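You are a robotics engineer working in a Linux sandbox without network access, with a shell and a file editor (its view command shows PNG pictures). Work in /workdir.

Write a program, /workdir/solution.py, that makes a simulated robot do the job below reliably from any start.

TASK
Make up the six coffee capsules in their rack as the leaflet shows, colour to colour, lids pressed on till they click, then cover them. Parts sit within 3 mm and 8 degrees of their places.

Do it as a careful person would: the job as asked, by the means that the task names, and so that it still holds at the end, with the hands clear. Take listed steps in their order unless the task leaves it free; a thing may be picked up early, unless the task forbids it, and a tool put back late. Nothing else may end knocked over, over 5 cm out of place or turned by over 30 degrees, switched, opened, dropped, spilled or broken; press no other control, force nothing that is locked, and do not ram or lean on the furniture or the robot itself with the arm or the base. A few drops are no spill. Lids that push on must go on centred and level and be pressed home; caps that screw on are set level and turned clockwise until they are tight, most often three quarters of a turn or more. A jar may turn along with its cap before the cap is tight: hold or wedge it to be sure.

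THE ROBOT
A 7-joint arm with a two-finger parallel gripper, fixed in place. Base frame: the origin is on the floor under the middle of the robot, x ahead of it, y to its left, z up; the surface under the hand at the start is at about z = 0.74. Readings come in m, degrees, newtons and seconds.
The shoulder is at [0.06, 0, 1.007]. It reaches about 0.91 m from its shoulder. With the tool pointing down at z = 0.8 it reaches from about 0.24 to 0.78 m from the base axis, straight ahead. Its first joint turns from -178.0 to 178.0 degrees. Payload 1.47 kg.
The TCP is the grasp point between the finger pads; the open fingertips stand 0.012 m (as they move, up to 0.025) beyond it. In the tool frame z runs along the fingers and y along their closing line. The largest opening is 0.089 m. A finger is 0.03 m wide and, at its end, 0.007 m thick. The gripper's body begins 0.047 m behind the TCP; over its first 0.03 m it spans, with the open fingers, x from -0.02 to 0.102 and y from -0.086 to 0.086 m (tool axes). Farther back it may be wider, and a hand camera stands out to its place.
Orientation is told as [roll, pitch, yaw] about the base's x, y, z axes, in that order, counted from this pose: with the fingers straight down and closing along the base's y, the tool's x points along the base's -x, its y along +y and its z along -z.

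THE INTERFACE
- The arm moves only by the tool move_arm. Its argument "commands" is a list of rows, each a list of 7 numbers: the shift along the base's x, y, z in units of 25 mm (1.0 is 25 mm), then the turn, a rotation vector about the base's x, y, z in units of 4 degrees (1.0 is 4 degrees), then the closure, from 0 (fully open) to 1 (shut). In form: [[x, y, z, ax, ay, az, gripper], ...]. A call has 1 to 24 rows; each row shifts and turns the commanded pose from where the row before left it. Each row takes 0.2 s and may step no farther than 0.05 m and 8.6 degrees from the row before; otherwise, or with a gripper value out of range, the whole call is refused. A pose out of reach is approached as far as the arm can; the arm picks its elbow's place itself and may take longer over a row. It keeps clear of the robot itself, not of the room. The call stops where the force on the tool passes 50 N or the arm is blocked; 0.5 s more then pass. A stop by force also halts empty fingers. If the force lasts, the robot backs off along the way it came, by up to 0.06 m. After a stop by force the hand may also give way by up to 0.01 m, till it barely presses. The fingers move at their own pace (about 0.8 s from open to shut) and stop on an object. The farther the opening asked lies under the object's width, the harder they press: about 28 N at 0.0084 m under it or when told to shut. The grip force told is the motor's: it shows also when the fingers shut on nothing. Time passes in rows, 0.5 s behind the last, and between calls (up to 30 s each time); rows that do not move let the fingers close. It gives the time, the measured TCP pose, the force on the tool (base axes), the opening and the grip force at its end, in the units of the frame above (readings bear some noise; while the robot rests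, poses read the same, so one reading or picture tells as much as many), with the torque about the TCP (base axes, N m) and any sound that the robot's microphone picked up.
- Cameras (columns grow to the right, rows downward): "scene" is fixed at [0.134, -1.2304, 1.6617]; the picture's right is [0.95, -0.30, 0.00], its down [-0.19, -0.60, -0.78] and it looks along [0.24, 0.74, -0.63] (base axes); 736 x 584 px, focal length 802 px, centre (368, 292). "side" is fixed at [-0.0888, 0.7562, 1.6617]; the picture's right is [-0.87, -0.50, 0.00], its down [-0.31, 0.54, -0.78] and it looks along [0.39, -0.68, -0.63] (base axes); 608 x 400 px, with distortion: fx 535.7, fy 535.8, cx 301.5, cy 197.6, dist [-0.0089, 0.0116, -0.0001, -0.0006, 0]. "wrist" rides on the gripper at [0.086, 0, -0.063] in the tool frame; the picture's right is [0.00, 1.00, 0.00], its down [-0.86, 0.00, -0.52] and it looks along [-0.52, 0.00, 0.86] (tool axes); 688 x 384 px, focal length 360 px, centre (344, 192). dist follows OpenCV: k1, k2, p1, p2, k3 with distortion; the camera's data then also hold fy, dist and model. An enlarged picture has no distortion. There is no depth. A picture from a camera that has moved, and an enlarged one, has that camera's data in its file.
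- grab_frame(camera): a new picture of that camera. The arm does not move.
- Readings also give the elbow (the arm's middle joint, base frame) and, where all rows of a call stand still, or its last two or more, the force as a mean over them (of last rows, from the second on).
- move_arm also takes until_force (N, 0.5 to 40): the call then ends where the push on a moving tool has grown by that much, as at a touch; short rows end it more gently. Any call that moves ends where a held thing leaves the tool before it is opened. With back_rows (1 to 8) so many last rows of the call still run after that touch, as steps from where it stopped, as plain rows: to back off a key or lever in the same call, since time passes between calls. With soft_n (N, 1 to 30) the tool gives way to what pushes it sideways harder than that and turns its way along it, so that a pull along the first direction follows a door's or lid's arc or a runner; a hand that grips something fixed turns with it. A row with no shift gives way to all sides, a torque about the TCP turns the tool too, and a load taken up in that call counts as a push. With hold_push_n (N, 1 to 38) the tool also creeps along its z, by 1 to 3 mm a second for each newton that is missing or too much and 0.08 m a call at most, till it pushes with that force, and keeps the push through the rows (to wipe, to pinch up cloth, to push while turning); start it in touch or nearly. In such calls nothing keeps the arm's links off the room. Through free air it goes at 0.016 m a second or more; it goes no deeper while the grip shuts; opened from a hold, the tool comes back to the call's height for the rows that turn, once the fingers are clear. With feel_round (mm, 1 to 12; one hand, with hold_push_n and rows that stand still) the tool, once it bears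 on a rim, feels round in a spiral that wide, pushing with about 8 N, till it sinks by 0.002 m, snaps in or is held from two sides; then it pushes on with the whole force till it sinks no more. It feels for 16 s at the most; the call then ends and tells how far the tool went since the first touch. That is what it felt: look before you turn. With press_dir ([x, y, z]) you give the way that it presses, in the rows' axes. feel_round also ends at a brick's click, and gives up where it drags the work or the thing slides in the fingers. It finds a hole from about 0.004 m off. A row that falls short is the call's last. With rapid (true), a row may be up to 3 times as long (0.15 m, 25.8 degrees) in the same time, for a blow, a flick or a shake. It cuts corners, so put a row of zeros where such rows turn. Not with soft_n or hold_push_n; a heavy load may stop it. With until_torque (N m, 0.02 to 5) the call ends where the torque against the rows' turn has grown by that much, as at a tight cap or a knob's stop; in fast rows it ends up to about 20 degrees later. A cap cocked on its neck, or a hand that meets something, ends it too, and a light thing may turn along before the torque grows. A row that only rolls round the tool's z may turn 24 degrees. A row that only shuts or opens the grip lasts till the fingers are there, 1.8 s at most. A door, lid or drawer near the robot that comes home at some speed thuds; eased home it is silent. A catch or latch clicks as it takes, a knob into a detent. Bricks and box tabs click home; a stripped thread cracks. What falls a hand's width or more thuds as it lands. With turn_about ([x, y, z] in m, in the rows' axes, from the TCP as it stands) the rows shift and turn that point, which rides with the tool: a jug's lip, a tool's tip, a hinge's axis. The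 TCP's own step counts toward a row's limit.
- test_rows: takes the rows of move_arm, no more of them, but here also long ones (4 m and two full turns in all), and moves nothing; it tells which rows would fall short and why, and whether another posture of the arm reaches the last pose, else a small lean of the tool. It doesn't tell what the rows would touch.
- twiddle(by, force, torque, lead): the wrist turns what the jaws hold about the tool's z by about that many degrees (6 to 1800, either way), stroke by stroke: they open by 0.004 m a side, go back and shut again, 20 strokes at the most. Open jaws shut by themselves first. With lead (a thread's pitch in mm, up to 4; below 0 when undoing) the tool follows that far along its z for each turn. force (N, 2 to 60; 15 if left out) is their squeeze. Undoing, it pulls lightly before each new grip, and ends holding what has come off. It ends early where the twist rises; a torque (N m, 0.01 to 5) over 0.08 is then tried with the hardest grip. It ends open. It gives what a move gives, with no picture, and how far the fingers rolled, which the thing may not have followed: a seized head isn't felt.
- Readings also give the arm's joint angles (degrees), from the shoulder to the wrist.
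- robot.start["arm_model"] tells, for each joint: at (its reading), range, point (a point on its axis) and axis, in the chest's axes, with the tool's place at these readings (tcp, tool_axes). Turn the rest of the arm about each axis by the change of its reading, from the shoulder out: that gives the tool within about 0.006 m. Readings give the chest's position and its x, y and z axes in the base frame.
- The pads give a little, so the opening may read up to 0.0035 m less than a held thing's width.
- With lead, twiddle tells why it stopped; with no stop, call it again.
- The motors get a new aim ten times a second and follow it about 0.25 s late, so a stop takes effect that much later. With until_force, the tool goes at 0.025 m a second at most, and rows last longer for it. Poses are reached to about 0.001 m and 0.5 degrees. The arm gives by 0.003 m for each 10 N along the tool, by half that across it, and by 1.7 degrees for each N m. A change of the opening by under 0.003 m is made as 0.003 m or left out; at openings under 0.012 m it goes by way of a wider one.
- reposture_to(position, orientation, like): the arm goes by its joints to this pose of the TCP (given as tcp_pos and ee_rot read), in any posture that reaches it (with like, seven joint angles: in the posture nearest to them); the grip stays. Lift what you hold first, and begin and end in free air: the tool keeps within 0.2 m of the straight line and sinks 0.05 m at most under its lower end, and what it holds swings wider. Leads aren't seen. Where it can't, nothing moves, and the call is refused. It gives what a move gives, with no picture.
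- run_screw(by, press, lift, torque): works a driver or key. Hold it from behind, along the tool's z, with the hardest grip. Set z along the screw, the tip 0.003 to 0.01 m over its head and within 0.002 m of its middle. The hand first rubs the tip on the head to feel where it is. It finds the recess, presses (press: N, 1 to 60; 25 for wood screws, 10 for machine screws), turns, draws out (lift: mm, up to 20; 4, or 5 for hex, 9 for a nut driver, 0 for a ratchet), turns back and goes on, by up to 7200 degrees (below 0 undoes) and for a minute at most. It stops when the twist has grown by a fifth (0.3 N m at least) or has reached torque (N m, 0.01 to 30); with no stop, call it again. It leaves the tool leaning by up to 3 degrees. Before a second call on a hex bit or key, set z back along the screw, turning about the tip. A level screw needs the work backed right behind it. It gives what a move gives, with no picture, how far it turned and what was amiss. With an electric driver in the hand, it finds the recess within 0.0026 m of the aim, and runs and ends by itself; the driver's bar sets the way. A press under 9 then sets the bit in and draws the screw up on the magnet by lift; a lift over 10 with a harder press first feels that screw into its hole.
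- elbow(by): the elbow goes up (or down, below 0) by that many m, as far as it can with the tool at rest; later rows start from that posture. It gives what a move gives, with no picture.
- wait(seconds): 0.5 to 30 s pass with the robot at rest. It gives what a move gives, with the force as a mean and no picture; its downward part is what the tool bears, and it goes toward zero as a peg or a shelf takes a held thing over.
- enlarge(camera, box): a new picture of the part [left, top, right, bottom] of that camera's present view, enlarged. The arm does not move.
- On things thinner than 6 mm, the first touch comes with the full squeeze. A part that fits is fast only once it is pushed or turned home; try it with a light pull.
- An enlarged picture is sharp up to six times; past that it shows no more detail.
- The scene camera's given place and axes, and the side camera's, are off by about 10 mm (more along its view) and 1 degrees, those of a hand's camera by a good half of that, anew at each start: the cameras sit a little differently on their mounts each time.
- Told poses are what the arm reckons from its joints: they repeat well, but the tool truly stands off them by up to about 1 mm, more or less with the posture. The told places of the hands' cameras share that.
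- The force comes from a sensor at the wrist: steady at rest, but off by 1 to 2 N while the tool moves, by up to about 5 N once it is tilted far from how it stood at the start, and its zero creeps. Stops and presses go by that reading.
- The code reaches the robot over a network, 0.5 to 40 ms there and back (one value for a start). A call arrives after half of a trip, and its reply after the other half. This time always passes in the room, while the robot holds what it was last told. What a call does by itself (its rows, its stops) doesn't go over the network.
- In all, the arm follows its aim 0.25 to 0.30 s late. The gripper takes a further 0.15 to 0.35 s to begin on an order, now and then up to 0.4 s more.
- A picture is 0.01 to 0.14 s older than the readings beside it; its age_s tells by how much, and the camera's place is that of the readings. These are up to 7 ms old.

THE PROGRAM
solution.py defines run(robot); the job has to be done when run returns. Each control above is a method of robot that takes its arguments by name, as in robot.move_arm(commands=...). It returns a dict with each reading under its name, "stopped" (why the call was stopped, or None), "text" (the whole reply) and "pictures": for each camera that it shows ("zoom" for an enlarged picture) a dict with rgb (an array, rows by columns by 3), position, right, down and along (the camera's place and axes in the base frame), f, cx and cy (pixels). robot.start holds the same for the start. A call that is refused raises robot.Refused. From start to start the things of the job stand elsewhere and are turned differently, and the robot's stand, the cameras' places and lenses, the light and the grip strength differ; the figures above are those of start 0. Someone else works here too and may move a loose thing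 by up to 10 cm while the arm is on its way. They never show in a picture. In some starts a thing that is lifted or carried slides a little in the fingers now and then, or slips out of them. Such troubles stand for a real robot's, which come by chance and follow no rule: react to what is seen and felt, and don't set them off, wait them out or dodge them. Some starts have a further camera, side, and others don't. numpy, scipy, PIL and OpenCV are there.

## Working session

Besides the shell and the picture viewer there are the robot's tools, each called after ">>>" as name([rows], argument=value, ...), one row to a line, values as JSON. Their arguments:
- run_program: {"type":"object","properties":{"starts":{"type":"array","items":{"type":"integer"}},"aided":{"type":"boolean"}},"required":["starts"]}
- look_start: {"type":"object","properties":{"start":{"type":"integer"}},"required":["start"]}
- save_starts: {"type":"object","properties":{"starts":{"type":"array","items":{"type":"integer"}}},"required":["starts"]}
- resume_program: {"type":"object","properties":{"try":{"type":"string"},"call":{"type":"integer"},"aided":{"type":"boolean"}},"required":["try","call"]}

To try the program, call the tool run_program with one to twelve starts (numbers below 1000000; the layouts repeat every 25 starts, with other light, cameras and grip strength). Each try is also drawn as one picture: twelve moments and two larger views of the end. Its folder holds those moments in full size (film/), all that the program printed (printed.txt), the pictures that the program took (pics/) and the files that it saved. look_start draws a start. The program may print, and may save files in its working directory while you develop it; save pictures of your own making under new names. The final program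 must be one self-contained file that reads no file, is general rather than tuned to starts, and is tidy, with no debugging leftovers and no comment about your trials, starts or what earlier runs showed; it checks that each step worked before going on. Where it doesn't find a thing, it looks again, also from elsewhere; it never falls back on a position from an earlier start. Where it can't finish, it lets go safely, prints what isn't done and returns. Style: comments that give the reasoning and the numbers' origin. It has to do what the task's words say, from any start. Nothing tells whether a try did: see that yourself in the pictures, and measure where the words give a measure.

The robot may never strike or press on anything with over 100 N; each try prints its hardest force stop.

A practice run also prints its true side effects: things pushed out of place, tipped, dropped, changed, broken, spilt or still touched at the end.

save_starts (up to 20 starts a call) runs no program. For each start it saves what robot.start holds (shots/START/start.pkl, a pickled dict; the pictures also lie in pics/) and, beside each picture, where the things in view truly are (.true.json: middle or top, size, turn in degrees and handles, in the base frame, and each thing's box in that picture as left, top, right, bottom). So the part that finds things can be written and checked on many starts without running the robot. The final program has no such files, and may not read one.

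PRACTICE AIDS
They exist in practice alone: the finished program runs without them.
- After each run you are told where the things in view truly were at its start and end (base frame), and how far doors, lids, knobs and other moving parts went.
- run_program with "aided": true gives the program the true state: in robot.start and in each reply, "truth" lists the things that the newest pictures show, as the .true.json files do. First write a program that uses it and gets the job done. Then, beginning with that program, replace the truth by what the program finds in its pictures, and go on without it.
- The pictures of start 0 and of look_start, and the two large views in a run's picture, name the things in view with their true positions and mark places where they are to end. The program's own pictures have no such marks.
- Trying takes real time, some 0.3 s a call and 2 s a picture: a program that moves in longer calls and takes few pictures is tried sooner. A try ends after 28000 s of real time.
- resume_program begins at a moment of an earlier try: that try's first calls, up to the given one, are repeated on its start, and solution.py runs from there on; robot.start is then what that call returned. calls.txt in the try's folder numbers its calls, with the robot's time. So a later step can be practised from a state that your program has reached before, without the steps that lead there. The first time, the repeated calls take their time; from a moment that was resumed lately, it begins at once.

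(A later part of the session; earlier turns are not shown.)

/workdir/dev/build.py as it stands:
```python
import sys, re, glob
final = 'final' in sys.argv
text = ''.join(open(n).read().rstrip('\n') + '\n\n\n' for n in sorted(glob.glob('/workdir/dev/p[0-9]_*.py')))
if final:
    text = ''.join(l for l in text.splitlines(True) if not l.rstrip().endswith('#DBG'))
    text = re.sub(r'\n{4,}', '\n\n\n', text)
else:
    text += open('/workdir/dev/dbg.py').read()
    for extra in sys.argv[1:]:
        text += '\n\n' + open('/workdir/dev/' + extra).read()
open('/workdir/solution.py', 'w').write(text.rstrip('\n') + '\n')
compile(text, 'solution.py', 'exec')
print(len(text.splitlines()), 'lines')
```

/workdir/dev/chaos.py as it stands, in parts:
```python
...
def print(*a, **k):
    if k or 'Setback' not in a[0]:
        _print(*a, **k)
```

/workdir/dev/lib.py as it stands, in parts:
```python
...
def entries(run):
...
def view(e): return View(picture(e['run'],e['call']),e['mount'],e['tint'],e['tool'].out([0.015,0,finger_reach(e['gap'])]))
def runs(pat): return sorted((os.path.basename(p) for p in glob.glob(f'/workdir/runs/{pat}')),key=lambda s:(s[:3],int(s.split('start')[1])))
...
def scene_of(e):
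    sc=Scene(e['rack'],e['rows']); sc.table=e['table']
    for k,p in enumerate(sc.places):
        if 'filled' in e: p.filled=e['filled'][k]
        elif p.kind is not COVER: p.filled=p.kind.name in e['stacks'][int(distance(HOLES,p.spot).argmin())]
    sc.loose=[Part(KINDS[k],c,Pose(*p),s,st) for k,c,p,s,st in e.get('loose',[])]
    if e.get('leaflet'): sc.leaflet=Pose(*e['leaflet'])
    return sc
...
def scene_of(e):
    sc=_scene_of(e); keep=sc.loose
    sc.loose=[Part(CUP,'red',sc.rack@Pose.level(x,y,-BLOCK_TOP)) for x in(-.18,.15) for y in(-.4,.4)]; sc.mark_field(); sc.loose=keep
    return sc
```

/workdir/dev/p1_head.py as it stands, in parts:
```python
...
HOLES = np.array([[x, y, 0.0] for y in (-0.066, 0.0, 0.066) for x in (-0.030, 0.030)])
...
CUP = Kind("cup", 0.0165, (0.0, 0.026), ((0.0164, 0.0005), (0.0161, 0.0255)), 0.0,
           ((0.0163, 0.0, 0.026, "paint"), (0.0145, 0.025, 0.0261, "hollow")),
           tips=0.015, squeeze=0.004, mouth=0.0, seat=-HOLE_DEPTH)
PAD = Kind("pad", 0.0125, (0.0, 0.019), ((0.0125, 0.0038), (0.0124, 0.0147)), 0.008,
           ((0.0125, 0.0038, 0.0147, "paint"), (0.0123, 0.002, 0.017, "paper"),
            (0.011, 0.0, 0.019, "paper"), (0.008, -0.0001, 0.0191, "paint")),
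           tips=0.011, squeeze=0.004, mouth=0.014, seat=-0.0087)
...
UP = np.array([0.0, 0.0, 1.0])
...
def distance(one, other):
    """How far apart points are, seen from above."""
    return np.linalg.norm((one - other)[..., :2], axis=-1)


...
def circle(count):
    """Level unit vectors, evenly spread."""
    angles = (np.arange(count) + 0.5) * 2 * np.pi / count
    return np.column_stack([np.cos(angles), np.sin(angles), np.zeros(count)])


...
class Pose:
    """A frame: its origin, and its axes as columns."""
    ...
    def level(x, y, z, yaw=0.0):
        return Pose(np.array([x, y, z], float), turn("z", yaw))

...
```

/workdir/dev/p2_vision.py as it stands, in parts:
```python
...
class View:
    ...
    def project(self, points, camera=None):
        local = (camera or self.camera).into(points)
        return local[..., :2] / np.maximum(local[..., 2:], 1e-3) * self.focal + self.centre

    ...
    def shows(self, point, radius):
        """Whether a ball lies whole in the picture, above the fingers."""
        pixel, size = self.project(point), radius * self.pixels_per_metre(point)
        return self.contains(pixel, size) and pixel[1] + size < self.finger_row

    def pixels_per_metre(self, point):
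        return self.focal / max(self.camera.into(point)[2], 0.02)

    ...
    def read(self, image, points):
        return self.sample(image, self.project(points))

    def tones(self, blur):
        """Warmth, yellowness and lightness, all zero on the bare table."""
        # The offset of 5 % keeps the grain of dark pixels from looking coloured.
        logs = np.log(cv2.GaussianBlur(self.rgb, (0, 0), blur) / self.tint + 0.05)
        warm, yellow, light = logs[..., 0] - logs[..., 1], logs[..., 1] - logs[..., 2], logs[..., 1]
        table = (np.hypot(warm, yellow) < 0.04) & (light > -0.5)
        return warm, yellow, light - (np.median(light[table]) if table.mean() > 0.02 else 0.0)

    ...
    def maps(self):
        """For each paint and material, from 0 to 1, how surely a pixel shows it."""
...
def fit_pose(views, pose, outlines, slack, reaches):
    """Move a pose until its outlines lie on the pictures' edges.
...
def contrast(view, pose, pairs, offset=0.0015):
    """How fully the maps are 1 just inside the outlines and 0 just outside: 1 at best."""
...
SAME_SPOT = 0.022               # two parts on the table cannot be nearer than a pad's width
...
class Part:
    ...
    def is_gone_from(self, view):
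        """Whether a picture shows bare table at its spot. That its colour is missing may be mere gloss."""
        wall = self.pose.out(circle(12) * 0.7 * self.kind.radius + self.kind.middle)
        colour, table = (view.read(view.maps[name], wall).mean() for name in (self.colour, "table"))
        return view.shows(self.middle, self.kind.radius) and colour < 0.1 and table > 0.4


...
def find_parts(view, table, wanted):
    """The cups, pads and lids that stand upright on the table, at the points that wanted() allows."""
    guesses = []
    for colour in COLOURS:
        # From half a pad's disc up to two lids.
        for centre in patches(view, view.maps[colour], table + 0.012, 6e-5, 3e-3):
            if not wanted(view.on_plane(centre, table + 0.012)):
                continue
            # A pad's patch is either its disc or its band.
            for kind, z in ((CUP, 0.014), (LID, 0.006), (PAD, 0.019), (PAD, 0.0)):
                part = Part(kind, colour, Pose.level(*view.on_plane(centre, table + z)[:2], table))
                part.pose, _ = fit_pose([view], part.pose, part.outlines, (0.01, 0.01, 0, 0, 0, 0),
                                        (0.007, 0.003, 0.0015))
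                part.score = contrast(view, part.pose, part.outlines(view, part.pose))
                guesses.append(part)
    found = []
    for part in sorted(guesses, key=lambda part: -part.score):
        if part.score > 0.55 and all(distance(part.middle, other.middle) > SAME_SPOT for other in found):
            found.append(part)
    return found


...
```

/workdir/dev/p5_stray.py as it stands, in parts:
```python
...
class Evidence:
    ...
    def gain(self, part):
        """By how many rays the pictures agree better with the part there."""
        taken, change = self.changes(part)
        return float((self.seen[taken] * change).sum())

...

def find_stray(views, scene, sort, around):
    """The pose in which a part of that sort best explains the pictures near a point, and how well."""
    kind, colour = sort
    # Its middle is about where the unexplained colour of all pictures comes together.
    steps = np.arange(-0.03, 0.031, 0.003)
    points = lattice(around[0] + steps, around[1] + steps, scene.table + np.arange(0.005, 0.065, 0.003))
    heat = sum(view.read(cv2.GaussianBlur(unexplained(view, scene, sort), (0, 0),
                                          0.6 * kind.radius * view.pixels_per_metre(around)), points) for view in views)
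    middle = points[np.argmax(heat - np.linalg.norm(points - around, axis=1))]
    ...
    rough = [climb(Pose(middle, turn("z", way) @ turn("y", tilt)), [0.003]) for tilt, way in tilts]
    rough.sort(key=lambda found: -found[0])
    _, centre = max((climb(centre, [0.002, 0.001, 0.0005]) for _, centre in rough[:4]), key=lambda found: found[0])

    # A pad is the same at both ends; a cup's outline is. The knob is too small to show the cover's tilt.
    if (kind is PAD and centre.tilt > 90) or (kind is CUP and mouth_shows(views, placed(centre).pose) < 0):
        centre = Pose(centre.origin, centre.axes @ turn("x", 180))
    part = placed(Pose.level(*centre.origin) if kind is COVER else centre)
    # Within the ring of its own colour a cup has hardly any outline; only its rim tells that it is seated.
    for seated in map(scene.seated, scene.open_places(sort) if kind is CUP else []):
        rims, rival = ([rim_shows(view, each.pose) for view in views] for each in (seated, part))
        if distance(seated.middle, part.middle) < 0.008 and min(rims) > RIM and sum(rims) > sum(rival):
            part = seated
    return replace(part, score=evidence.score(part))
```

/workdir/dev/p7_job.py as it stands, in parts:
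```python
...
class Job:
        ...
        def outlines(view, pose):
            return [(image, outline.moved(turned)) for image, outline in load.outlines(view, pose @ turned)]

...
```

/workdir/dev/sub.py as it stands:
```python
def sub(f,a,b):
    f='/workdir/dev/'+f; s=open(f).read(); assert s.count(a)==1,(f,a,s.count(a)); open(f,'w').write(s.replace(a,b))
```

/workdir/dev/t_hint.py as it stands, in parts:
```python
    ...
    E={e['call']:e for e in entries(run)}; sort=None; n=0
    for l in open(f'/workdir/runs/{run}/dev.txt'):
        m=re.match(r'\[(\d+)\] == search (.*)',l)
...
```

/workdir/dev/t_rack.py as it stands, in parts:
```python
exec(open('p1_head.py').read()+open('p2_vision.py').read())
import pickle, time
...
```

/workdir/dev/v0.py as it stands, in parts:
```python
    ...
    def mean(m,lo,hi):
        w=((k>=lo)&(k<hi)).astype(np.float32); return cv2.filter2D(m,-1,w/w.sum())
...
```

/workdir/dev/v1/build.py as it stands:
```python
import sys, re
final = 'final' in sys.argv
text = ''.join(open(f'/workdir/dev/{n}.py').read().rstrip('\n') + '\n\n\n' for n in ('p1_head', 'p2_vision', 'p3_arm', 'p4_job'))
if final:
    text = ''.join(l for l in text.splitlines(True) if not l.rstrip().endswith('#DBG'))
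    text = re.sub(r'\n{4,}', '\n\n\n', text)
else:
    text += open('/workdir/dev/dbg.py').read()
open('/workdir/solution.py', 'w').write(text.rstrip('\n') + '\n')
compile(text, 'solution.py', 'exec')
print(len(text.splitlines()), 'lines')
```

```bash
cd /workdir/dev && sed -n 60,124p ../runs/031_start110/dev.txt | cut -c1-200; echo ......; sed -n 138,260p ../runs/031_start110/dev.txt | grep -n "teal\|hints\|TROUBLE" | cut -c1-200
```

```text
[111] saw teal cup (0.79, array([0.376 , 0.5211, 0.7525])) mouth 0.36
[111]    stance [58.767, 0.609, 0.78, 180.0, 0.0] cost 0.0 room 0.038
[116] TROUBLE the fingers missed the teal cup (tool in rack [ 90. 253.  98.])
[116] == search teal cup
[116]    stance [58.767, 0.617, 0.922, 180.0, 0.0] cost 0.0 room 0.092
[119] == take teal cup True
[119]    stance [51.313, 0.59, 0.78, 180.0, 0.0] cost 0.0 room 0.034
[122] saw teal cup (0.81, array([0.4287, 0.4603, 0.7525])) mouth 0.36
[122]    stance [51.309, 0.59, 0.78, 180.0, 0.0] cost 0.0 room 0.034
[126]    truth pick: off [-0.7  0.1  0.5] tilt 0
[126] load 0.69 shift [0.2 0.  0. ] yaw 0.0
[127]    stance [24.792, 0.503, 0.847, 179.995, 0.3] cost 0.0 room 0.050
[127] track 22 room 0.042
[129]    truth insert: off [-0.4 -0.   0.4] tilt 0
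[129] load 0.46 shift [0.  0.  0.3] yaw 0.0
[129] rack 0.99 [-0.2  0.1  0. ] -0.01
[131] touch teal cup short 10.2 of 12.0
[132] eased teal cup short -0.5 force [0.  0.  3.8] torque [-0.09  0.05 -0.01]
[136] placed teal cup 0.81
[136] == take red cup True
[136]    stance [36.15, 0.633, 0.78, 180.0, 0.0] cost 0.0 room 0.035
[139] saw red cup (0.84, array([0.5707, 0.3727, 0.7525])) mouth 0.36
[139]    stance [36.118, 0.632, 0.78, 180.0, 0.0] cost 0.0 room 0.034
[143]    truth pick: off [-0.4  0.2  0.5] tilt 0
[143] load 0.67 shift [ 0.2 -0.   0. ] yaw 0.0
[144]    stance [39.952, 0.475, 0.848, 180.0, -0.1] cost 0.0 room 0.051
[144] track 12 room 0.042
[146]    truth insert: off [-0.4  0.2  0.8] tilt 0
[146] load 0.62 shift [ 0.   0.  -0.1] yaw 0.0
[146] rack 0.99 [0.3 0.  0. ] 0.09
[148] touch red cup short 0.0 of 12.0
[152] placed red cup 0.82
[152] == search teal pad
[152]    stance [39.976, 0.481, 0.933, 180.0, 0.0] cost 0.0 room 0.132
[155] hints -1.00 [-30. -66.   1.]
[155]    stance [34.28, 0.468, 1.033, 85.696, 0.0] cost 1.4 room 0.232
[158] hints 
[158]    stance [45.672, 0.468, 1.033, 274.304, 0.0] cost 1.4 room 0.233
[161] hints 
[161]    stance [32.88, 0.533, 0.962, 180.0, 0.0] cost 0.0 room 0.161
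[164] hints -1.00 [ 30. -66.   1.], -1.00 [-30. -66.   1.]
[167] hints 
[169] hints 
[171] hints -1.00 [ 30. -66.   1.], -1.00 [-30. -66.   1.]
[173] hints -1.00 [-30. -66.   1.]
[175] hints 0.49 [-98. 367. -24.], 0.01 [161. 280. -13.]
[175]    stance [75.666, 0.477, 0.848, 261.987, 0.0] cost 1.6 room 0.079
[178]    stance [77.654, 0.463, 0.848, 180.0, 0.0] cost 0.0 room 0.076
[180]    stance [79.641, 0.477, 0.848, 98.013, 0.0] cost 1.6 room 0.076
[182] stray teal pad 0.58 at [-98. 367. -14.] tilt 4 mouth 0.62 truth (array([0.1, 0.9, 0.9]), 0)
[185] hints 
[187] hints 
[190] hints 0.40 [-100.  369.  -18.]
[192] hints 0.26 [160. 284. -14.], 0.05 [-99. 374. -20.]
[192]    stance [61.311, 0.683, 0.857, 98.611, 0.0] cost 1.7 room 0.052
[195]    stance [59.922, 0.669, 0.857, 180.0, 0.0] cost 0.0 room 0.022
[198]    stance [58.534, 0.683, 0.857, 261.389, 0.0] cost 1.7 room 0.032
[200] stray teal pad 0.54 at [156. 281. -13.] tilt 6 mouth 0.66 truth (array([0.7, 0.9, 0.1]), 0)
[203] hints 
[205] hints -1.00 [ 30. -66.   1.], -1.00 [-30. -66.   1.]
[207] hints -1.01 [ 30. -66.   1.], -1.01 [-30. -66.   1.]
[209] hints 
[211] hints 
[211] TROUBLE a teal pad is nowhere to be seen (tool in rack [-354. -383.  358.])
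[211] == take red pad True
......
26:[259] == take teal pad True
28:[262] saw teal pad (0.88, array([0.1634, 0.4698, 0.749 ])) mouth 0.2
37:[271] touch teal pad short 0.1 of 9.3
38:[275] placed teal pad 0.82
52:[291] == take teal pad True
54:[294] saw teal pad (0.88, array([0.4029, 0.5885, 0.749 ])) mouth 0.18
63:[303] touch teal pad short -1.0 of 9.6
64:[307] placed teal pad 0.77
92:[364] == take teal lid True
94:[367] saw teal lid (0.91, array([0.4632, 0.1335, 0.7445])) mouth 0.18
101:[376] touch teal lid short 0.9 of 4.8
102:[380] placed teal lid 0.89
104:[392] == take teal lid True
106:[395] saw teal lid (0.97, array([0.5819, 0.0132, 0.7445])) mouth 0.15
113:[404] touch teal lid short 0.1 of 4.8
114:[408] placed teal lid 0.83
```

```bash
cd /workdir/dev && grep -n "teal cup\|TROUBLE" ../runs/031_start109/dev.txt | cut -c1-200; cat t_s.py; cat dbg.py
```

```text
3:[41] survey leaflet 0.47 19 gold pad 0.73, gold cup 0.71, red lid 0.83, teal lid 0.93, teal lid 0.93, gold lid 0.96, gold lid 0.87, cover 0.48, red lid 0.70, teal cup 0.65, gold cup 0.76, red pad 0.
30:[73] == take teal cup True
32:[76] saw teal cup (0.79, array([0.4327, 0.2867, 0.7524])) mouth 0.35
41:[85] touch teal cup short -0.1 of 12.0
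42:[89] placed teal cup 0.80
56:[105] == take teal cup True
58:[108] saw teal cup (0.81, array([0.6234, 0.0944, 0.7524])) mouth 0.25
64:[115] TROUBLE the arm stopped on its way (stopped in row 3: the held thing left the tool; the commanded pose is now the measured one) (tool in rack [-30. -66.  86.])
65:[115] == search teal cup
71:[125] stray teal cup 0.87 at [-30. -66.   1.] tilt 0 mouth 1.10 truth (array([-0. , -0.7,  5.4]), 27)
119:[182] TROUBLE the arm stopped on its way (stopped in row 5: the held thing left the tool; the commanded pose is now the measured one) (tool in rack [  1. 143.  82.])
167:[245] TROUBLE the teal pad does not go into its place (tool in rack [-24. -63.  60.])
170:[252] == search teal cup
182:[271] stray teal cup 0.91 at [-30. -64.   3.] tilt 21 mouth 1.04 truth (array([-0.3, -0.6,  3.1]), 23)
183:[271] == take teal cup False
187:[282] == search teal cup
189:[285] == take teal cup True
191:[288] saw teal cup (0.81, array([0.5553, 0.2423, 0.7524])) mouth 0.35
200:[297] touch teal cup short -0.1 of 12.0
201:[301] placed teal cup 0.81
210:[310] TROUBLE the arm stopped on its way (stopped in row 18: the held thing left the tool; the commanded pose is now the measured one) (tool in rack [ -46. -138.   82.])
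262:[384] TROUBLE the arm stopped on its way (stopped in row 7: the held thing left the tool; the commanded pose is now the measured one) (tool in rack [ -94. -181.   73.])
272:[396] TROUBLE the arm stopped on its way (stopped in row 6: the held thing left the tool; the commanded pose is now the measured one) (tool in rack [ -25. -144.   72.])
324:[489] TROUBLE the arm stopped on its way (stopped in row 18: the held thing left the tool; the commanded pose is now the measured one) (tool in rack [-74.  72.  72.])
exec(open('/workdir/dev/lib.py').read())
run=sys.argv[1]; calls=[int(c) for c in sys.argv[2].split(',')]; k=float(sys.argv[3]) if len(sys.argv)>3 else 1
E={e['call']:e for e in entries(run)}
ims=[]
for c in calls:
    v=view(E[c])
    if k==1: ims.append(np.asarray(v.picture['rgb']))
    else:
        w,h=int(344/k*2/2),int(192/k*2/2)
        cy=int(sys.argv[4]) if len(sys.argv)>4 else 192
        ims.append(crop(v,np.array([344-w,max(cy-h,0),344+w,max(cy-h,0)+2*h]),k))
sheet(ims,2)


# development logging
import pickle, sys
CALLS = [0]
TRUTH = [None]


def note(text):
    with open("dev.txt", "a") as file:
        print(f"[{CALLS[0]}] {text}", file=file)


def note_call(control, reading, arguments):
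    CALLS[0] += 1
    if control == "grab_frame":
        TRUTH[0] = reading.get("truth")
        return
    extra = [line for line in reading["text"].splitlines() if not line.startswith(
        ("t:", "tcp", "ee_", "wrist", "ft_", "finger", "joint", "elbow", "chest", "mean", "stops so"))]
    options = {k: v for k, v in arguments.items() if k in ("until_force", "hold_push_n")}
    with open("calls_dev.txt", "a") as file:
        print(f"[{CALLS[0]}] t {reading['t']} rows {len(arguments.get('commands', []))} {options} p {reading['tcp_pos']} "
              f"rot {reading['ee_rot']} F {reading['wrist_force']} T {reading['ft_torque']} gap {reading['finger_gap']} {reading['finger_force']} q {reading['joint angles']} "
              f"{[e[:90] for e in extra]}", file=file)


def truths(part):
    return [t for t in TRUTH[0] or [] if t['name'].split()[-1] == part.kind.name and (part.kind is COVER or t['name'].startswith(part.colour))]


def note_stray(job, part, views):
    if part is None:
        return note("stray none")
    t = min(truths(part), key=lambda t: np.linalg.norm(t['centre'] - part.middle), default=None)
    note(f"stray {part} {part.score:.2f} at {(job.scene.rack.into(part.middle) * 1e3).round()} tilt {part.pose.tilt:.0f} "
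         f"mouth {mouth_shows(views, part.pose):.2f} truth {t and (((t['centre'] - part.middle) * 1e3).round(1), t.get('tilt'))}")


def note_trouble(job, trouble):
    note(f"TROUBLE {trouble} (tool in rack {(job.scene.rack.into(job.arm.tool.origin) * 1e3).round()})")


def note_view(job):
    plain = lambda pose: pose and (pose.origin, pose.axes)
    tag, tool = sys._getframe(2).f_code.co_name, job.arm.tool
    if job.load and TRUTH[0]:
        believed = tool.out(job.load.middle if job.load.kind is not COVER else job.load.pose.out(UP * 0.029))
        t = min(truths(job.load), key=lambda t: np.linalg.norm(t['centre'] - believed), default=None)
        if t and np.linalg.norm(t['centre'] - believed) < 0.03:
            note(f"   truth {tag}: off {((t['centre'] - believed) @ turn('z', job.arm.stance.yaw) * 1e3).round(1)} tilt {t.get('tilt')}")
    with open("views.pkl", "ab") as file:
        pickle.dump(dict(call=CALLS[0], tag=tag, mount=job.mount, tint=job.tint, tool=plain(tool), gap=job.arm.gap,
                         table=job.scene.table, rack=plain(job.scene.rack), rows=job.scene.rows, leaflet=plain(job.scene.leaflet),
                         truth=TRUTH[0], name=str(job.load or ''), held=job.load and plain(job.load.pose),
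                         filled=[p.filled for p in job.scene.places],
                         loose=[(p.kind.name, p.colour, plain(p.pose), p.score, p.standing) for p in job.scene.loose]), file)
```

```bash
cd /workdir/dev && cat lib.py; head -5 ../runs/031_start110/dev.txt | cut -c1-600; python3 t_s.py 031_start110 175,185,187,190
```

```text
import pickle, json, glob, os, sys, time
from PIL import Image
_d='/workdir/dev/'
exec(''.join(open(n).read()+'\n' for n in sorted(glob.glob(_d+'p[0-6]_*.py'))))
def note(*a): pass
def picture(run,call):
    grabs=[int(l.split()[0]) for l in open(f'/workdir/runs/{run}/calls.txt') if 'grab_frame' in l]
    files=sorted(glob.glob(f'/workdir/runs/{run}/pics/*_wrist.png'),key=lambda p:int(os.path.basename(p).split('_')[0]))[1:]
    b=files[grabs.index(call)][:-4]
    j=json.load(open(b+'.json')); j['rgb']=np.array(Image.open(b+'.png').convert('RGB')); return j
def entries(run):
    out=[]
    with open(f'/workdir/runs/{run}/views.pkl','rb') as f:
        while True:
            try: e=pickle.load(f)
            except EOFError: return out
            e['run']=run
            for k in ('tool','rack','held'): e[k]=e[k] and Pose(*e[k])
            out.append(e)
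def view(e): return View(picture(e['run'],e['call']),e['mount'],e['tint'],e['tool'].out([0.015,0,finger_reach(e['gap'])]))
def runs(pat): return sorted((os.path.basename(p) for p in glob.glob(f'/workdir/runs/{pat}')),key=lambda s:(s[:3],int(s.split('start')[1])))
def crop(v,box,k,marks=(),img=None):
    im=np.asarray(v.picture['rgb'] if img is None else img)
    im=cv2.resize(np.ascontiguousarray(im[box[1]:box[3],box[0]:box[2]]),None,fx=k,fy=k,interpolation=cv2.INTER_CUBIC)
    for px,col in marks:
        for p in px: cv2.circle(im,tuple(np.round((p-box[:2])*k-.5).astype(int).tolist()),1,col,-1)
    return im
def sheet(ims,n,out='/tmp/a.png'):
    h=max(i.shape[0] for i in ims); w=max(i.shape[1] for i in ims)
    M=np.zeros((h*((len(ims)+n-1)//n),w*n,3),np.uint8)
    for k,i in enumerate(ims): M[h*(k//n):h*(k//n)+i.shape[0],w*(k%n):w*(k%n)+i.shape[1]]=i
    Image.fromarray(M).save(out)

KINDS=dict(cup=CUP,pad=PAD,lid=LID,cover=COVER)
def sort_of(name):
    w=name.split(); return KINDS[w[-1]],('wood' if w[-1]=='cover' else w[0])
def scene_of(e):
    sc=Scene(e['rack'],e['rows']); sc.table=e['table']
    for k,p in enumerate(sc.places):
        if 'filled' in e: p.filled=e['filled'][k]
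        elif p.kind is not COVER: p.filled=p.kind.name in e['stacks'][int(distance(HOLES,p.spot).argmin())]
    sc.loose=[Part(KINDS[k],c,Pose(*p),s,st) for k,c,p,s,st in e.get('loose',[])]
    if e.get('leaflet'): sc.leaflet=Pose(*e['leaflet'])
    return sc
_scene_of=scene_of
def scene_of(e):
    sc=_scene_of(e); keep=sc.loose
    sc.loose=[Part(CUP,'red',sc.rack@Pose.level(x,y,-BLOCK_TOP)) for x in(-.18,.15) for y in(-.4,.4)]; sc.mark_field(); sc.loose=keep
    return sc
[4] rack score 0.89
[26] cal (8, np.float64(0.26794006327214215)) top 0.7617 rack [0.4916 0.2793 0.7617] 45.03 mount [ 4.6 -2.2  3.8  5.7  2.4 -8.6] tint [188.16 165.44 129.  ]
[41] survey leaflet 0.76 17 teal lid 0.80, gold lid 0.76, teal lid 0.78, gold lid 0.81, red pad 0.47, red lid 0.87, cover 0.90, red lid 0.85, red cup 0.41, red cup 0.57, teal cup 0.55, gold pad 0.53, gold pad 0.63, gold cup 0.74, teal cup 0.47, gold cup 0.67, red pad 0.50
[41] == take teal cup True
[41]    stance [59.639, 0.433, 0.78, 210.0, 0.0] cost 0.3 room 0.014
```

View /tmp/a.png

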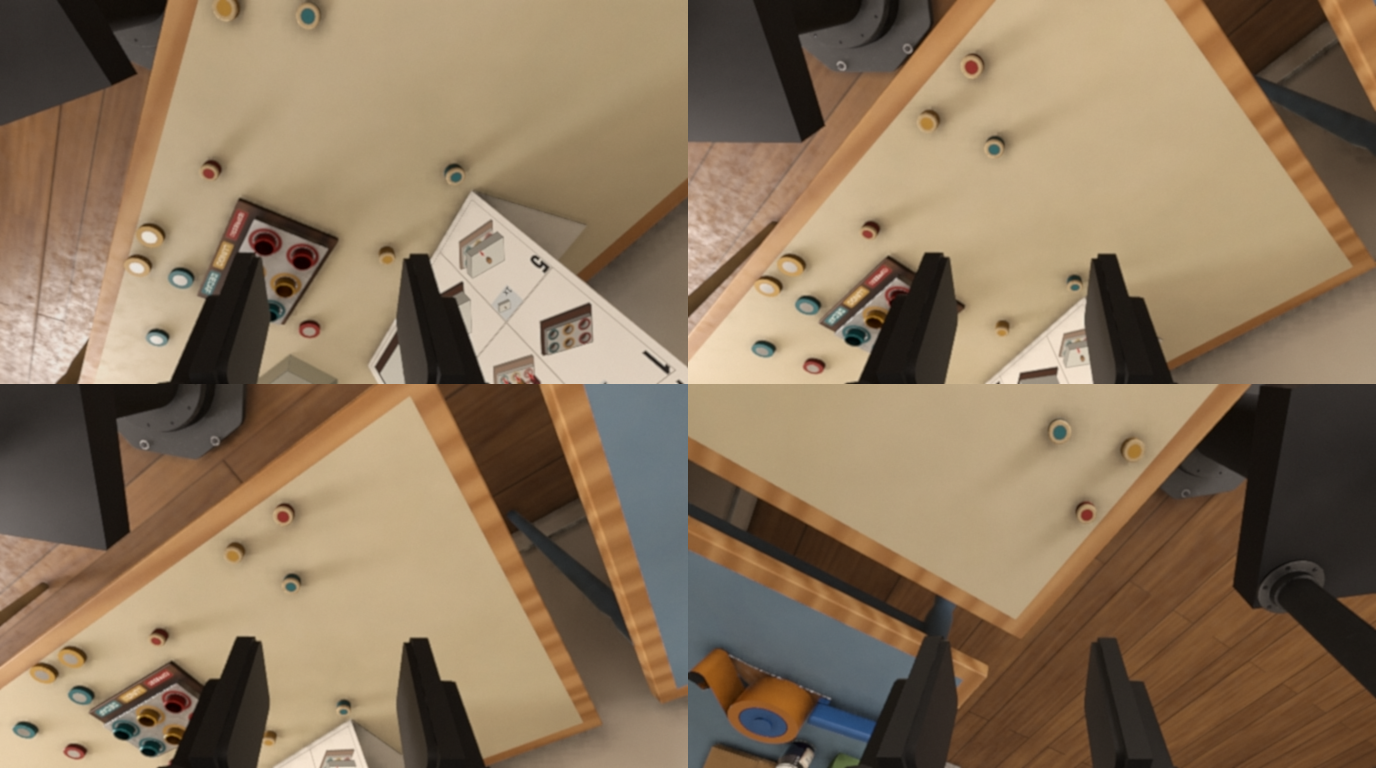

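```bash
cd /workdir/dev && cat > /tmp/q.py <<'E'
exec(open('/workdir/dev/lib.py').read())
E=entries('031_start110')
pads=[np.array([0.1634,0.4698,0.749]),np.array([0.4029,0.5885,0.749])]
for e in E:
    if not (e['call']<=41 or 165<=e['call']<=211): continue
    v=view(e); sc=scene_of(e)
    out=[]
    for p in pads:
        if not v.shows(p,0.016): out.append('-'); continue
        part=Part(PAD,'teal',Pose.level(*p[:2],e['table']))
        w,y,l=v.tones(0.5); top=p+UP*0.0095
        wall = part.pose.out(circle(12) * 0.7 * PAD.radius + PAD.middle)
        area=[int(a) for a,c in zip(*(lambda r:(r[2][1:,4],r[3][1:]))(cv2.connectedComponentsWithStats((v.maps['teal']>0.5).astype(np.uint8)))) if np.linalg.norm(c-v.project(p))<15]
        pose,_=fit_pose([v],part.pose,part.outlines,(0.01,0.01,0,0,0,0),(0.007,0.003,0.0015))
        out.append(f"w {v.read(w,top[None])[0]:.2f} y {v.read(y,top[None])[0]:.2f} teal {v.read(v.maps['teal'],top[None])[0]:.2f} wall {v.read(v.maps['teal'],wall).mean():.2f} tab {v.read(v.maps['table'],wall).mean():.2f} gone {part.is_gone_from(v)} area {area} ppm {v.pixels_per_metre(p):.0f} c {contrast(v,pose,part.outlines(v,pose)):.2f}")
    print(e['call'],e['tag'],*out,sep=' | ')
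E
python3 /tmp/q.py
```

```text
29 | look_from | w -0.64 y -0.23 teal 1.00 wall 0.18 tab 0.33 gone False area [125] ppm 895 c 0.41 | -
31 | look_from | w -0.65 y -0.22 teal 1.00 wall 0.26 tab 0.38 gone False area [66] ppm 752 c 0.40 | w -0.66 y -0.22 teal 1.00 wall 0.29 tab 0.52 gone False area [130] ppm 903 c 0.44
33 | look_from | w -0.61 y -0.21 teal 1.00 wall 0.24 tab 0.19 gone False area [27, 36] ppm 655 c 0.53 | w -0.65 y -0.21 teal 1.00 wall 0.25 tab 0.35 gone False area [21, 50] ppm 709 c 0.52
35 | look_from | - | -
37 | look_from | - | -
39 | look_from | - | -
41 | look_from | - | -
167 | look_from | - | -
169 | look_from | - | -
171 | look_from | - | -
173 | look_from | - | -
175 | look_from | w -0.64 y -0.22 teal 1.00 wall 0.05 tab 0.40 gone False area [144] ppm 929 c 0.41 | w -0.65 y -0.22 teal 1.00 wall 0.26 tab 0.35 gone False area [1, 64] ppm 742 c 0.40
178 | look_from | w -0.62 y -0.22 teal 1.00 wall 0.33 tab 0.08 gone False area [786] ppm 2105 c 0.85 | -
180 | look_from | w -0.62 y -0.22 teal 1.00 wall 0.39 tab 0.00 gone False area [786] ppm 2106 c 0.87 | -
182 | look_from | w -0.65 y -0.22 teal 1.00 wall 0.33 tab 0.19 gone False area [788] ppm 2114 c 0.89 | -
185 | look_from | w -0.63 y -0.22 teal 1.00 wall 0.23 tab 0.22 gone False area [72] ppm 773 c 0.36 | -
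187 | look_from | w -0.64 y -0.22 teal 1.00 wall 0.25 tab 0.21 gone False area [51] ppm 711 c 0.35 | -
190 | look_from | w -0.63 y -0.22 teal 1.00 wall 0.15 tab 0.38 gone False area [126] ppm 893 c 0.40 | -
192 | look_from | w -0.64 y -0.22 teal 1.00 wall 0.25 tab 0.33 gone False area [2, 66] ppm 751 c 0.41 | w -0.66 y -0.22 teal 1.00 wall 0.28 tab 0.45 gone False area [133, 1, 1] ppm 902 c 0.47
195 | look_from | - | w -0.66 y -0.21 teal 1.00 wall 0.34 tab 0.16 gone False area [708] ppm 1993 c 0.92
198 | look_from | - | w -0.63 y -0.22 teal 1.00 wall 0.33 tab 0.10 gone False area [681] ppm 1980 c 0.86
200 | look_from | - | w -0.62 y -0.22 teal 1.00 wall 0.40 tab 0.02 gone False area [705] ppm 1999 c 0.87
203 | look_from | - | w -0.64 y -0.21 teal 1.00 wall 0.28 tab 0.39 gone False area [22, 50] ppm 709 c 0.52
205 | look_from | - | -
207 | look_from | - | -
209 | look_from | - | -
211 | look_from | - | -
```

```bash
cd /workdir/dev && python3 - <<'E'
s=open('/tmp/q.py').read()
s=s.replace("    return run,len(T)","    good=[np.array(f[2]) for f in fps if f[0]>0.7 and 'lid' in f[1] and isinstance(f[2],list)]\n    fps=[f for f in fps if not(isinstance(f[2],list) and 'lid' in f[1] and any(np.linalg.norm(np.array(f[2])-g)<12 for g in good))]\n    return run,len(T)")
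s=s.replace("runs('03[01]*')+runs('029*')","[r for r in runs('03[01]*')+runs('02[89]*') if r!='030_start110']")
open('/tmp/q.py','w').write(s)
E
time python3 /tmp/q.py | sed 's/np.float64//g'
```

```text
030_start76 15 [] [(0.33, 'teal pad', [-161.0, 103.0])]
030_start77 15 [] [(0.34, 'teal pad', [-131.0, 177.0])]
030_start78 15 [] [(0.4, 'gold pad', [-82.0, 288.0]), (0.39, 'teal pad', [-167.0, 111.0]), (0.39, 'teal pad', [-175.0, 112.0])]
030_start79 15 [] []
030_start80 15 [] [(0.75, 'gold cup', 'gold capsule lid')]
030_start83 15 [] [(0.58, 'gold cup', [-168.0, 28.0]), (0.36, 'teal pad', [-129.0, 175.0])]
030_start84 15 [] []
030_start100 15 [] [(0.39, 'teal pad', [-84.0, 171.0]), (0.38, 'gold pad', [-102.0, 288.0]), (0.37, 'red pad', [-137.0, 234.0]), (0.36, 'gold pad', [-95.0, 287.0]), (0.36, 'red pad', [-132.0, 233.0])]
030_start104 15 [] []
030_start106 15 [] []
030_start107 15 [] [(0.34, 'red pad', [-191.0, 189.0])]
031_start101 15 [] [(0.34, 'teal pad', [-159.0, 106.0])]
031_start102 15 [] [(0.4, 'red pad', [-187.0, 392.0]), (0.37, 'teal pad', [-130.0, 177.0])]
031_start103 15 [] [(0.38, 'teal pad', [-166.0, 111.0]), (0.33, 'red pad', [-182.0, 261.0])]
031_start105 15 [(0.59, 'teal coffee pad')] [(0.83, 'gold cup', 'gold capsule lid')]
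031_start108 15 [] [(0.61, 'gold cup', [-168.0, 33.0]), (0.38, 'teal pad', 'teal coffee pad')]
031_start109 15 [] []
031_start110 15 [(0.52, 'teal coffee pad'), (0.53, 'teal coffee pad'), (0.6, 'teal capsule cup')] [(0.38, 'red pad', [-143.0, 114.0]), (0.32, 'gold pad', [-170.0, 313.0])]
031_start111 15 [] []
031_start129 15 [] []
031_start131 15 [] [(0.36, 'gold pad', [-130.0, 129.0])]
031_start133 15 [] []
031_start135 15 [] []
028_start50 15 [] [(0.37, 'red pad', 'red coffee pad'), (0.37, 'red pad', [-138.0, 237.0])]
028_start54 15 [] [(0.34, 'gold pad', [-201.0, 160.0])]
028_start56 15 [] [(0.4, 'red pad', [-183.0, 283.0])]
028_start57 15 [] [(0.4, 'red pad', [-200.0, 190.0]), (0.4, 'red pad', [-207.0, 190.0]), (0.38, 'red pad', [-193.0, 192.0])]
028_start59 15 [] []
028_start60 15 [] [(0.66, 'gold cup', [-185.0, -20.0]), (0.4, 'red pad', [-144.0, 112.0]), (0.39, 'gold pad', [-173.0, 310.0])]
029_start51 15 [] [(0.35, 'teal pad', 'teal coffee pad')]
029_start52 15 [] [(0.39, 'teal pad', [-135.0, 182.0]), (0.38, 'red pad', [-188.0, 395.0]), (0.36, 'teal pad', [-129.0, 178.0]), (0.31, 'red pad', 'red coffee pad')]
029_start53 15 [] []
029_start55 15 [] []
029_start58 15 [(0.52, 'red capsule cup'), (0.53, 'teal capsule cup'), (0.57, 'red coffee pad'), (0.57, 'teal coffee pad'), (0.59, 'red coffee pad'), (0.6, 'teal coffee pad')] [(0.58, 'gold cup', [-169.0, 30.0]), (0.35, 'gold pad', 'gold coffee pad'), (0.32, 'teal pad', 'teal coffee pad')]
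029_start61 15 [] []
029_start75 15 [(0.59, 'teal coffee pad')] [(0.38, 'red pad', [-135.0, 235.0]), (0.36, 'gold pad', 'gold coffee pad'), (0.36, 'red pad', 'red coffee pad')]
029_start79 15 [] []
029_start81 15 [] []
029_start82 15 [] []
029_start85 15 [] []
029_start86 15 [(0.48, 'teal coffee pad'), (0.55, 'red coffee pad'), (0.59, 'teal coffee pad')] []
real	0m27.411s
user	0m51.871s
sys	0m1.155s
```

```bash
cd /workdir/dev && python3 - <<'E'
from sub import sub
sub('p2_vision.py', """        if part.score > 0.55 and all(distance(part.middle, other.middle) > SAME_SPOT for other in found):""",
"""        # A pad's band, taken for another pad's disc, scores up to 0.4; a far and blurred pad some 0.5.
        if part.score > 0.45 and all(distance(part.middle, other.middle) > SAME_SPOT for other in found):""")
sub('p2_vision.py', """        wall = self.pose.out(circle(12) * 0.7 * self.kind.radius + self.kind.middle)
        colour, table = (view.read(view.maps[name], wall).mean() for name in (self.colour, "table"))
""", """        inside, top = circle(12) * self.kind.radius, UP * self.kind.body[1]
        points = self.pose.out(np.vstack([0.7 * inside + self.kind.middle, 0.4 * inside + top]))
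        colour, table = (view.read(view.maps[name], points).mean() for name in (self.colour, "table"))
""")
E
sed -n 64,73p ../runs/031_start109/dev.txt | cut -c1-200; python3 t_s.py 031_start109 121,123,125,267 2.5 130
```

```text
[115] TROUBLE the arm stopped on its way (stopped in row 3: the held thing left the tool; the commanded pose is now the measured one) (tool in rack [-30. -66.  86.])
[115] == search teal cup
[115]    stance [-2.337, 0.413, 0.929, 180.0, 0.0] cost 0.0 room 0.129
[118] hints 0.97 [-34. -66.  -5.], 0.78 [-30. -66.   1.]
[118]    stance [-4.72, 0.398, 0.867, 262.38, 0.0] cost 1.6 room 0.070
[121]    stance [-2.34, 0.384, 0.867, 180.0, 0.0] cost 0.0 room 0.071
[123]    stance [0.04, 0.398, 0.867, 97.62, 0.0] cost 1.6 room 0.067
[125] stray teal cup 0.87 at [-30. -66.   1.] tilt 0 mouth 1.10 truth (array([-0. , -0.7,  5.4]), 27)
[125] == take red cup True
[125]    stance [57.22, 0.603, 0.78, 180.0, 0.0] cost 0.0 room 0.088
```

View /tmp/a.png

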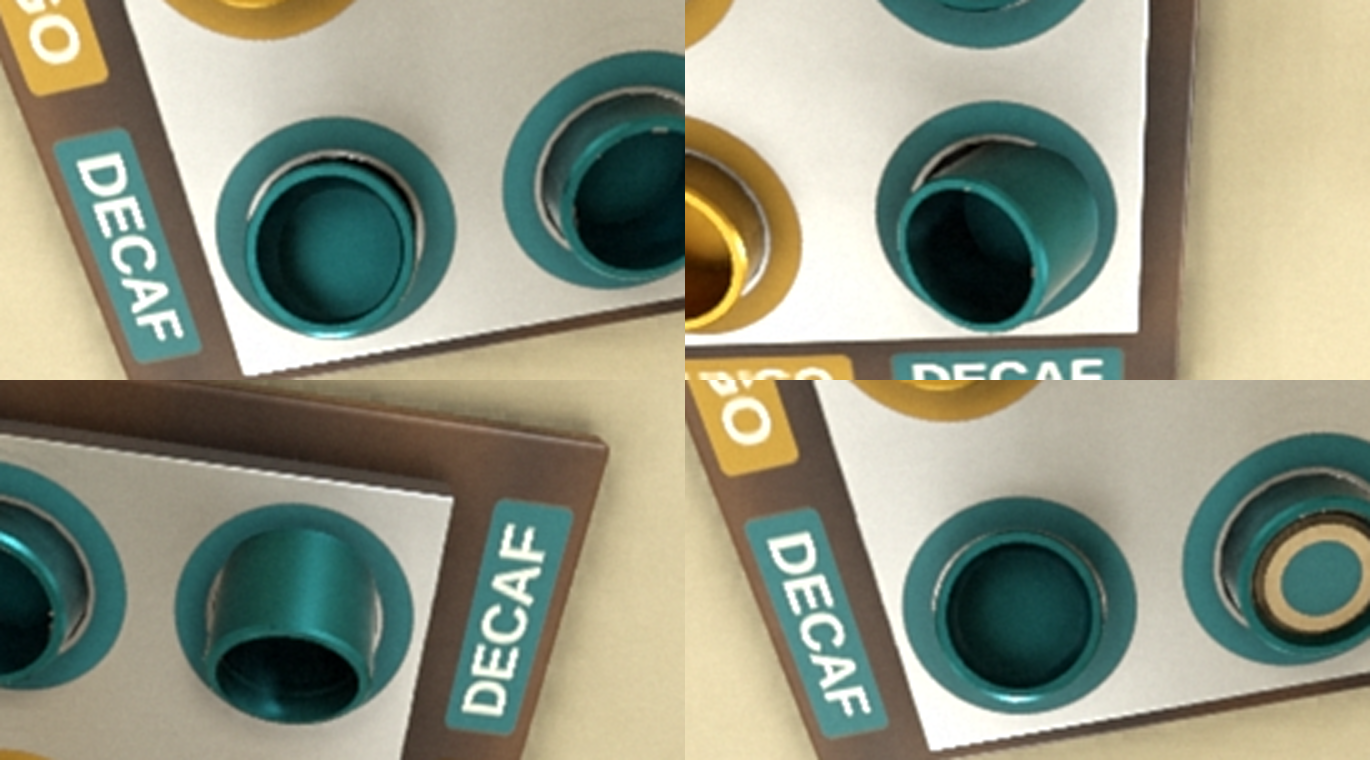

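```bash
cd /workdir/dev && cat > /tmp/q.py <<'E'
exec(open('/workdir/dev/lib.py').read())
import re
src=open('/workdir/dev/p5_stray.py').read()
a=src.index('def find_stray')
exec(src[a:].replace("        if distance(seated.middle, part.middle) < 0.008 and","        LOG.append((distance(seated.middle, part.middle),rims,rival,part,evidence.gain(part),evidence.gain(seated),seated))\n        if distance(seated.middle, part.middle) < 0.008 and"))
from multiprocessing import Pool
def one(run):
    global LOG
    out=[]
    try: L=open(f'/workdir/runs/{run}/dev.txt').read().splitlines(); E=entries(run)
    except Exception: return out
    for l in L:
        m=re.match(r'\[(\d+)\] stray (\w+) cup [-\d.]+ at \[\s*(-?\d+)\.\s+(-?\d+)\.\s+(-?\d+)\.\]',l)
        if not m: continue
        c=int(m[1]); at=np.array([int(m[k]) for k in (3,4,5)])/1e3
        if distance(HOLES,at).min()>0.012: continue
        S=[e for e in E if e['call']<=c][-3:]
        try: sc=scene_of(S[-1])
        except Exception: continue
        LOG=[]; V=[view(e) for e in S]
        p=find_stray(V,sc,(CUP,m[2]),sc.rack.out(at))
        if not LOG: continue
        d,rims,rival,part,g,gs,seated=min(LOG,key=lambda x:x[0])
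        T=[t for t in S[-1]['truth'] or [] if t['name'].endswith('cup')]
        t=min(T,key=lambda t:np.linalg.norm(t['centre']-seated.middle),default=None)
        out.append(f"{run} {c} {m[2]} truth {t and (((t['centre']-seated.middle)*1e3).round(0).tolist(),t.get('tilt'))} | climb d {d*1e3:.0f} dz {(part.middle-seated.middle)[2]*1e3:.0f} tilt {part.pose.tilt:.0f} gain {g:.0f} vs {gs:.0f} rims {np.round(rims,2)} rival {np.round(rival,2)} -> {p.pose.tilt:.0f}")
    return out
with Pool(2) as P:
    for r in P.imap(one,runs('02*')+runs('03*')):
        for l in r: print(l)
E
time python3 /tmp/q.py | sed 's/np.float64//g'
```

```text
020_start25 118 teal truth ([1.0, 0.0, 1.0], 0) | climb d 0 dz 2 tilt 92 gain 1724 vs 1695 rims [0.96 1.6  1.77] rival [0.12 0.09 0.2 ] -> 0
020_start25 164 teal truth ([1.0, -0.0, 1.0], 0) | climb d 0 dz 1 tilt 90 gain 1765 vs 1724 rims [0.83 1.56 1.8 ] rival [0.19 0.12 0.15] -> 0
020_start27 155 gold truth ([-6.0, 0.0, 8.0], 37) | climb d 5 dz 1 tilt 28 gain 1567 vs 1365 rims [-0.05  0.76  0.82] rival [0.44 0.76 0.94] -> 28
020_start27 200 gold truth ([0.0, 1.0, 6.0], 24) | climb d 1 dz -1 tilt 28 gain 1904 vs 1815 rims [0.69 0.36 0.25] rival [0.99 0.44 0.16] -> 28
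020_start33 99 red truth ([0.0, -0.0, 1.0], 0) | climb d 1 dz 3 tilt 88 gain 1712 vs 1656 rims [1.41 1.5  1.02] rival [ 0.04 -0.08  0.32] -> 0
020_start33 358 red truth ([3.0, 1.0, 5.0], 90) | climb d 3 dz 2 tilt 85 gain 1811 vs 1667 rims [ 0.06 -0.23 -0.19] rival [0.1  0.31 0.  ] -> 85
021_start25 88 gold truth ([-0.0, -0.0, 1.0], 0) | climb d 0 dz 2 tilt 90 gain 1567 vs 1497 rims [0.57 1.05 1.12] rival [ 0.02 -0.09  0.01] -> 0
021_start31 67 teal truth ([-4.0, -3.0, 7.0], 35) | climb d 5 dz 1 tilt 30 gain 1678 vs 1431 rims [1.44 0.95 0.5 ] rival [1.18 1.16 0.86] -> 30
021_start31 187 teal truth ([-1.0, -2.0, 6.0], 24) | climb d 1 dz 4 tilt 29 gain 1863 vs 1770 rims [0.21 0.72 0.08] rival [1.85 1.11 1.63] -> 29
021_start31 305 gold truth ([0.0, -1.0, 1.0], 0) | climb d 1 dz 3 tilt 91 gain 1575 vs 1500 rims [0.76 1.22 0.88] rival [ 0.11  0.14 -0.05] -> 0
021_start31 380 gold truth ([1.0, 1.0, 5.0], 90) | climb d 2 dz 3 tilt 83 gain 1725 vs 1604 rims [-0.09 -0.09  0.17] rival [-0.    0.25  0.11] -> 83
021_start33 151 teal truth ([0.0, -1.0, 1.0], 0) | climb d 1 dz 2 tilt 90 gain 1741 vs 1701 rims [0.98 1.82 1.8 ] rival [0.19 0.05 0.26] -> 0
022_start25 88 gold truth ([-0.0, -0.0, 6.0], 25) | climb d 2 dz 3 tilt 35 gain 1822 vs 1694 rims [0.01 0.41 0.14] rival [0.59 0.38 0.68] -> 35
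022_start29 187 teal truth ([0.0, 0.0, 1.0], 0) | climb d 0 dz 3 tilt 93 gain 1652 vs 1591 rims [1.86 1.98 0.98] rival [ 0.18 -0.03  0.14] -> 0
022_start33 135 teal truth ([-0.0, -0.0, 1.0], 0) | climb d 0 dz 3 tilt 93 gain 1711 vs 1662 rims [1.81 1.88 0.95] rival [0.31 0.12 0.14] -> 0
031_start105 63 gold truth ([0.0, -0.0, 1.0], 0) | climb d 0 dz 2 tilt 90 gain 1587 vs 1538 rims [0.88 1.21 0.93] rival [-0.04  0.05  0.41] -> 0
031_start109 125 teal truth ([-0.0, -1.0, 5.0], 27) | climb d 1 dz 1 tilt 28 gain 1920 vs 1814 rims [1.38 0.95 0.62] rival [1.46 1.38 0.59] -> 28
031_start109 271 teal truth ([-0.0, 2.0, 5.0], 23) | climb d 2 dz 2 tilt 23 gain 1896 vs 1815 rims [0.86 0.29 0.7 ] rival [0.61 2.1  1.27] -> 23
031_start135 177 red truth ([0.0, -0.0, 6.0], 26) | climb d 1 dz -1 tilt 25 gain 1976 vs 1889 rims [0.76 0.33 0.49] rival [1.33 0.58 0.26] -> 25
real	0m13.752s
user	0m25.695s
sys	0m0.392s
```

```bash
cd /workdir/dev && python3 - <<'E'
from sub import sub
sub('p5_stray.py', """    # Within the ring of its own colour a cup has hardly any outline; only its rim tells that it is seated.
""", """    # Within the ring of its own colour a cup has hardly any outline; only its rim tells that it is seated.
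    # A cocked cup's rim lies near the seated one's, so the seated one has to show far better.
""")
sub('p5_stray.py', "sum(rims) > sum(rival)", "sum(rims) > 2 * sum(rival)")
E
python3 build.py final && awk 'length>120{print FILENAME": "FNR": "length}' ../solution.py && grep -n "note\|DBG\|CAL\b\|truth" ../solution.py
python3 - <<'E'
import ast,builtins,re
src=open('/workdir/solution.py').read(); t=ast.parse(src)
names={n.id for n in ast.walk(t) if isinstance(n,ast.Name) and isinstance(n.ctx,ast.Load)}|{n.attr for n in ast.walk(t) if isinstance(n,ast.Attribute) and isinstance(n.ctx,ast.Load)}
for n in ast.walk(t):
    if isinstance(n,(ast.Import,ast.ImportFrom)):
        for a in n.names:
            if (a.asname or a.name) not in names: print('unused import',a.name)
    if isinstance(n,(ast.FunctionDef,ast.ClassDef)) and n.name not in names and not n.name.startswith('__'): print('unused def',n.name)
    if isinstance(n,ast.Name) and isinstance(n.ctx,ast.Store) and n.id not in names and n.id!='_': print('unused var',n.id,n.lineno)
    if isinstance(n,ast.Attribute) and isinstance(n.ctx,ast.Store) and n.attr not in names: print('unused attr',n.attr)
for f in ast.walk(t):
    if isinstance(f,ast.FunctionDef):
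        loads={n.id for n in ast.walk(f) if isinstance(n,ast.Name) and isinstance(n.ctx,ast.Load)}
        for n in ast.walk(f):
            if isinstance(n,ast.Name) and isinstance(n.ctx,ast.Store) and n.id not in loads and n.id!='_': print('unused local',f.name,n.id)
        for a in f.args.args:
            if a.arg not in loads and a.arg!='self': print('unused arg',f.name,a.arg)
E
```

```text
1899 lines
../solution.py: 891: 121
../solution.py: 1139: 122
1386:    def take_note(self, view):
1444:        """Find the rack, calibrate the camera on it, and note everything else."""
1470:            self.take_note(view)
1524:            self.take_note(view)
1538:        alike = [other for other in self.take_note(view) if other.sort == part.sort and other in scene.loose]
1760:        self.take_note(view)
unused def run
unused arg leaflet_outlines pose
```

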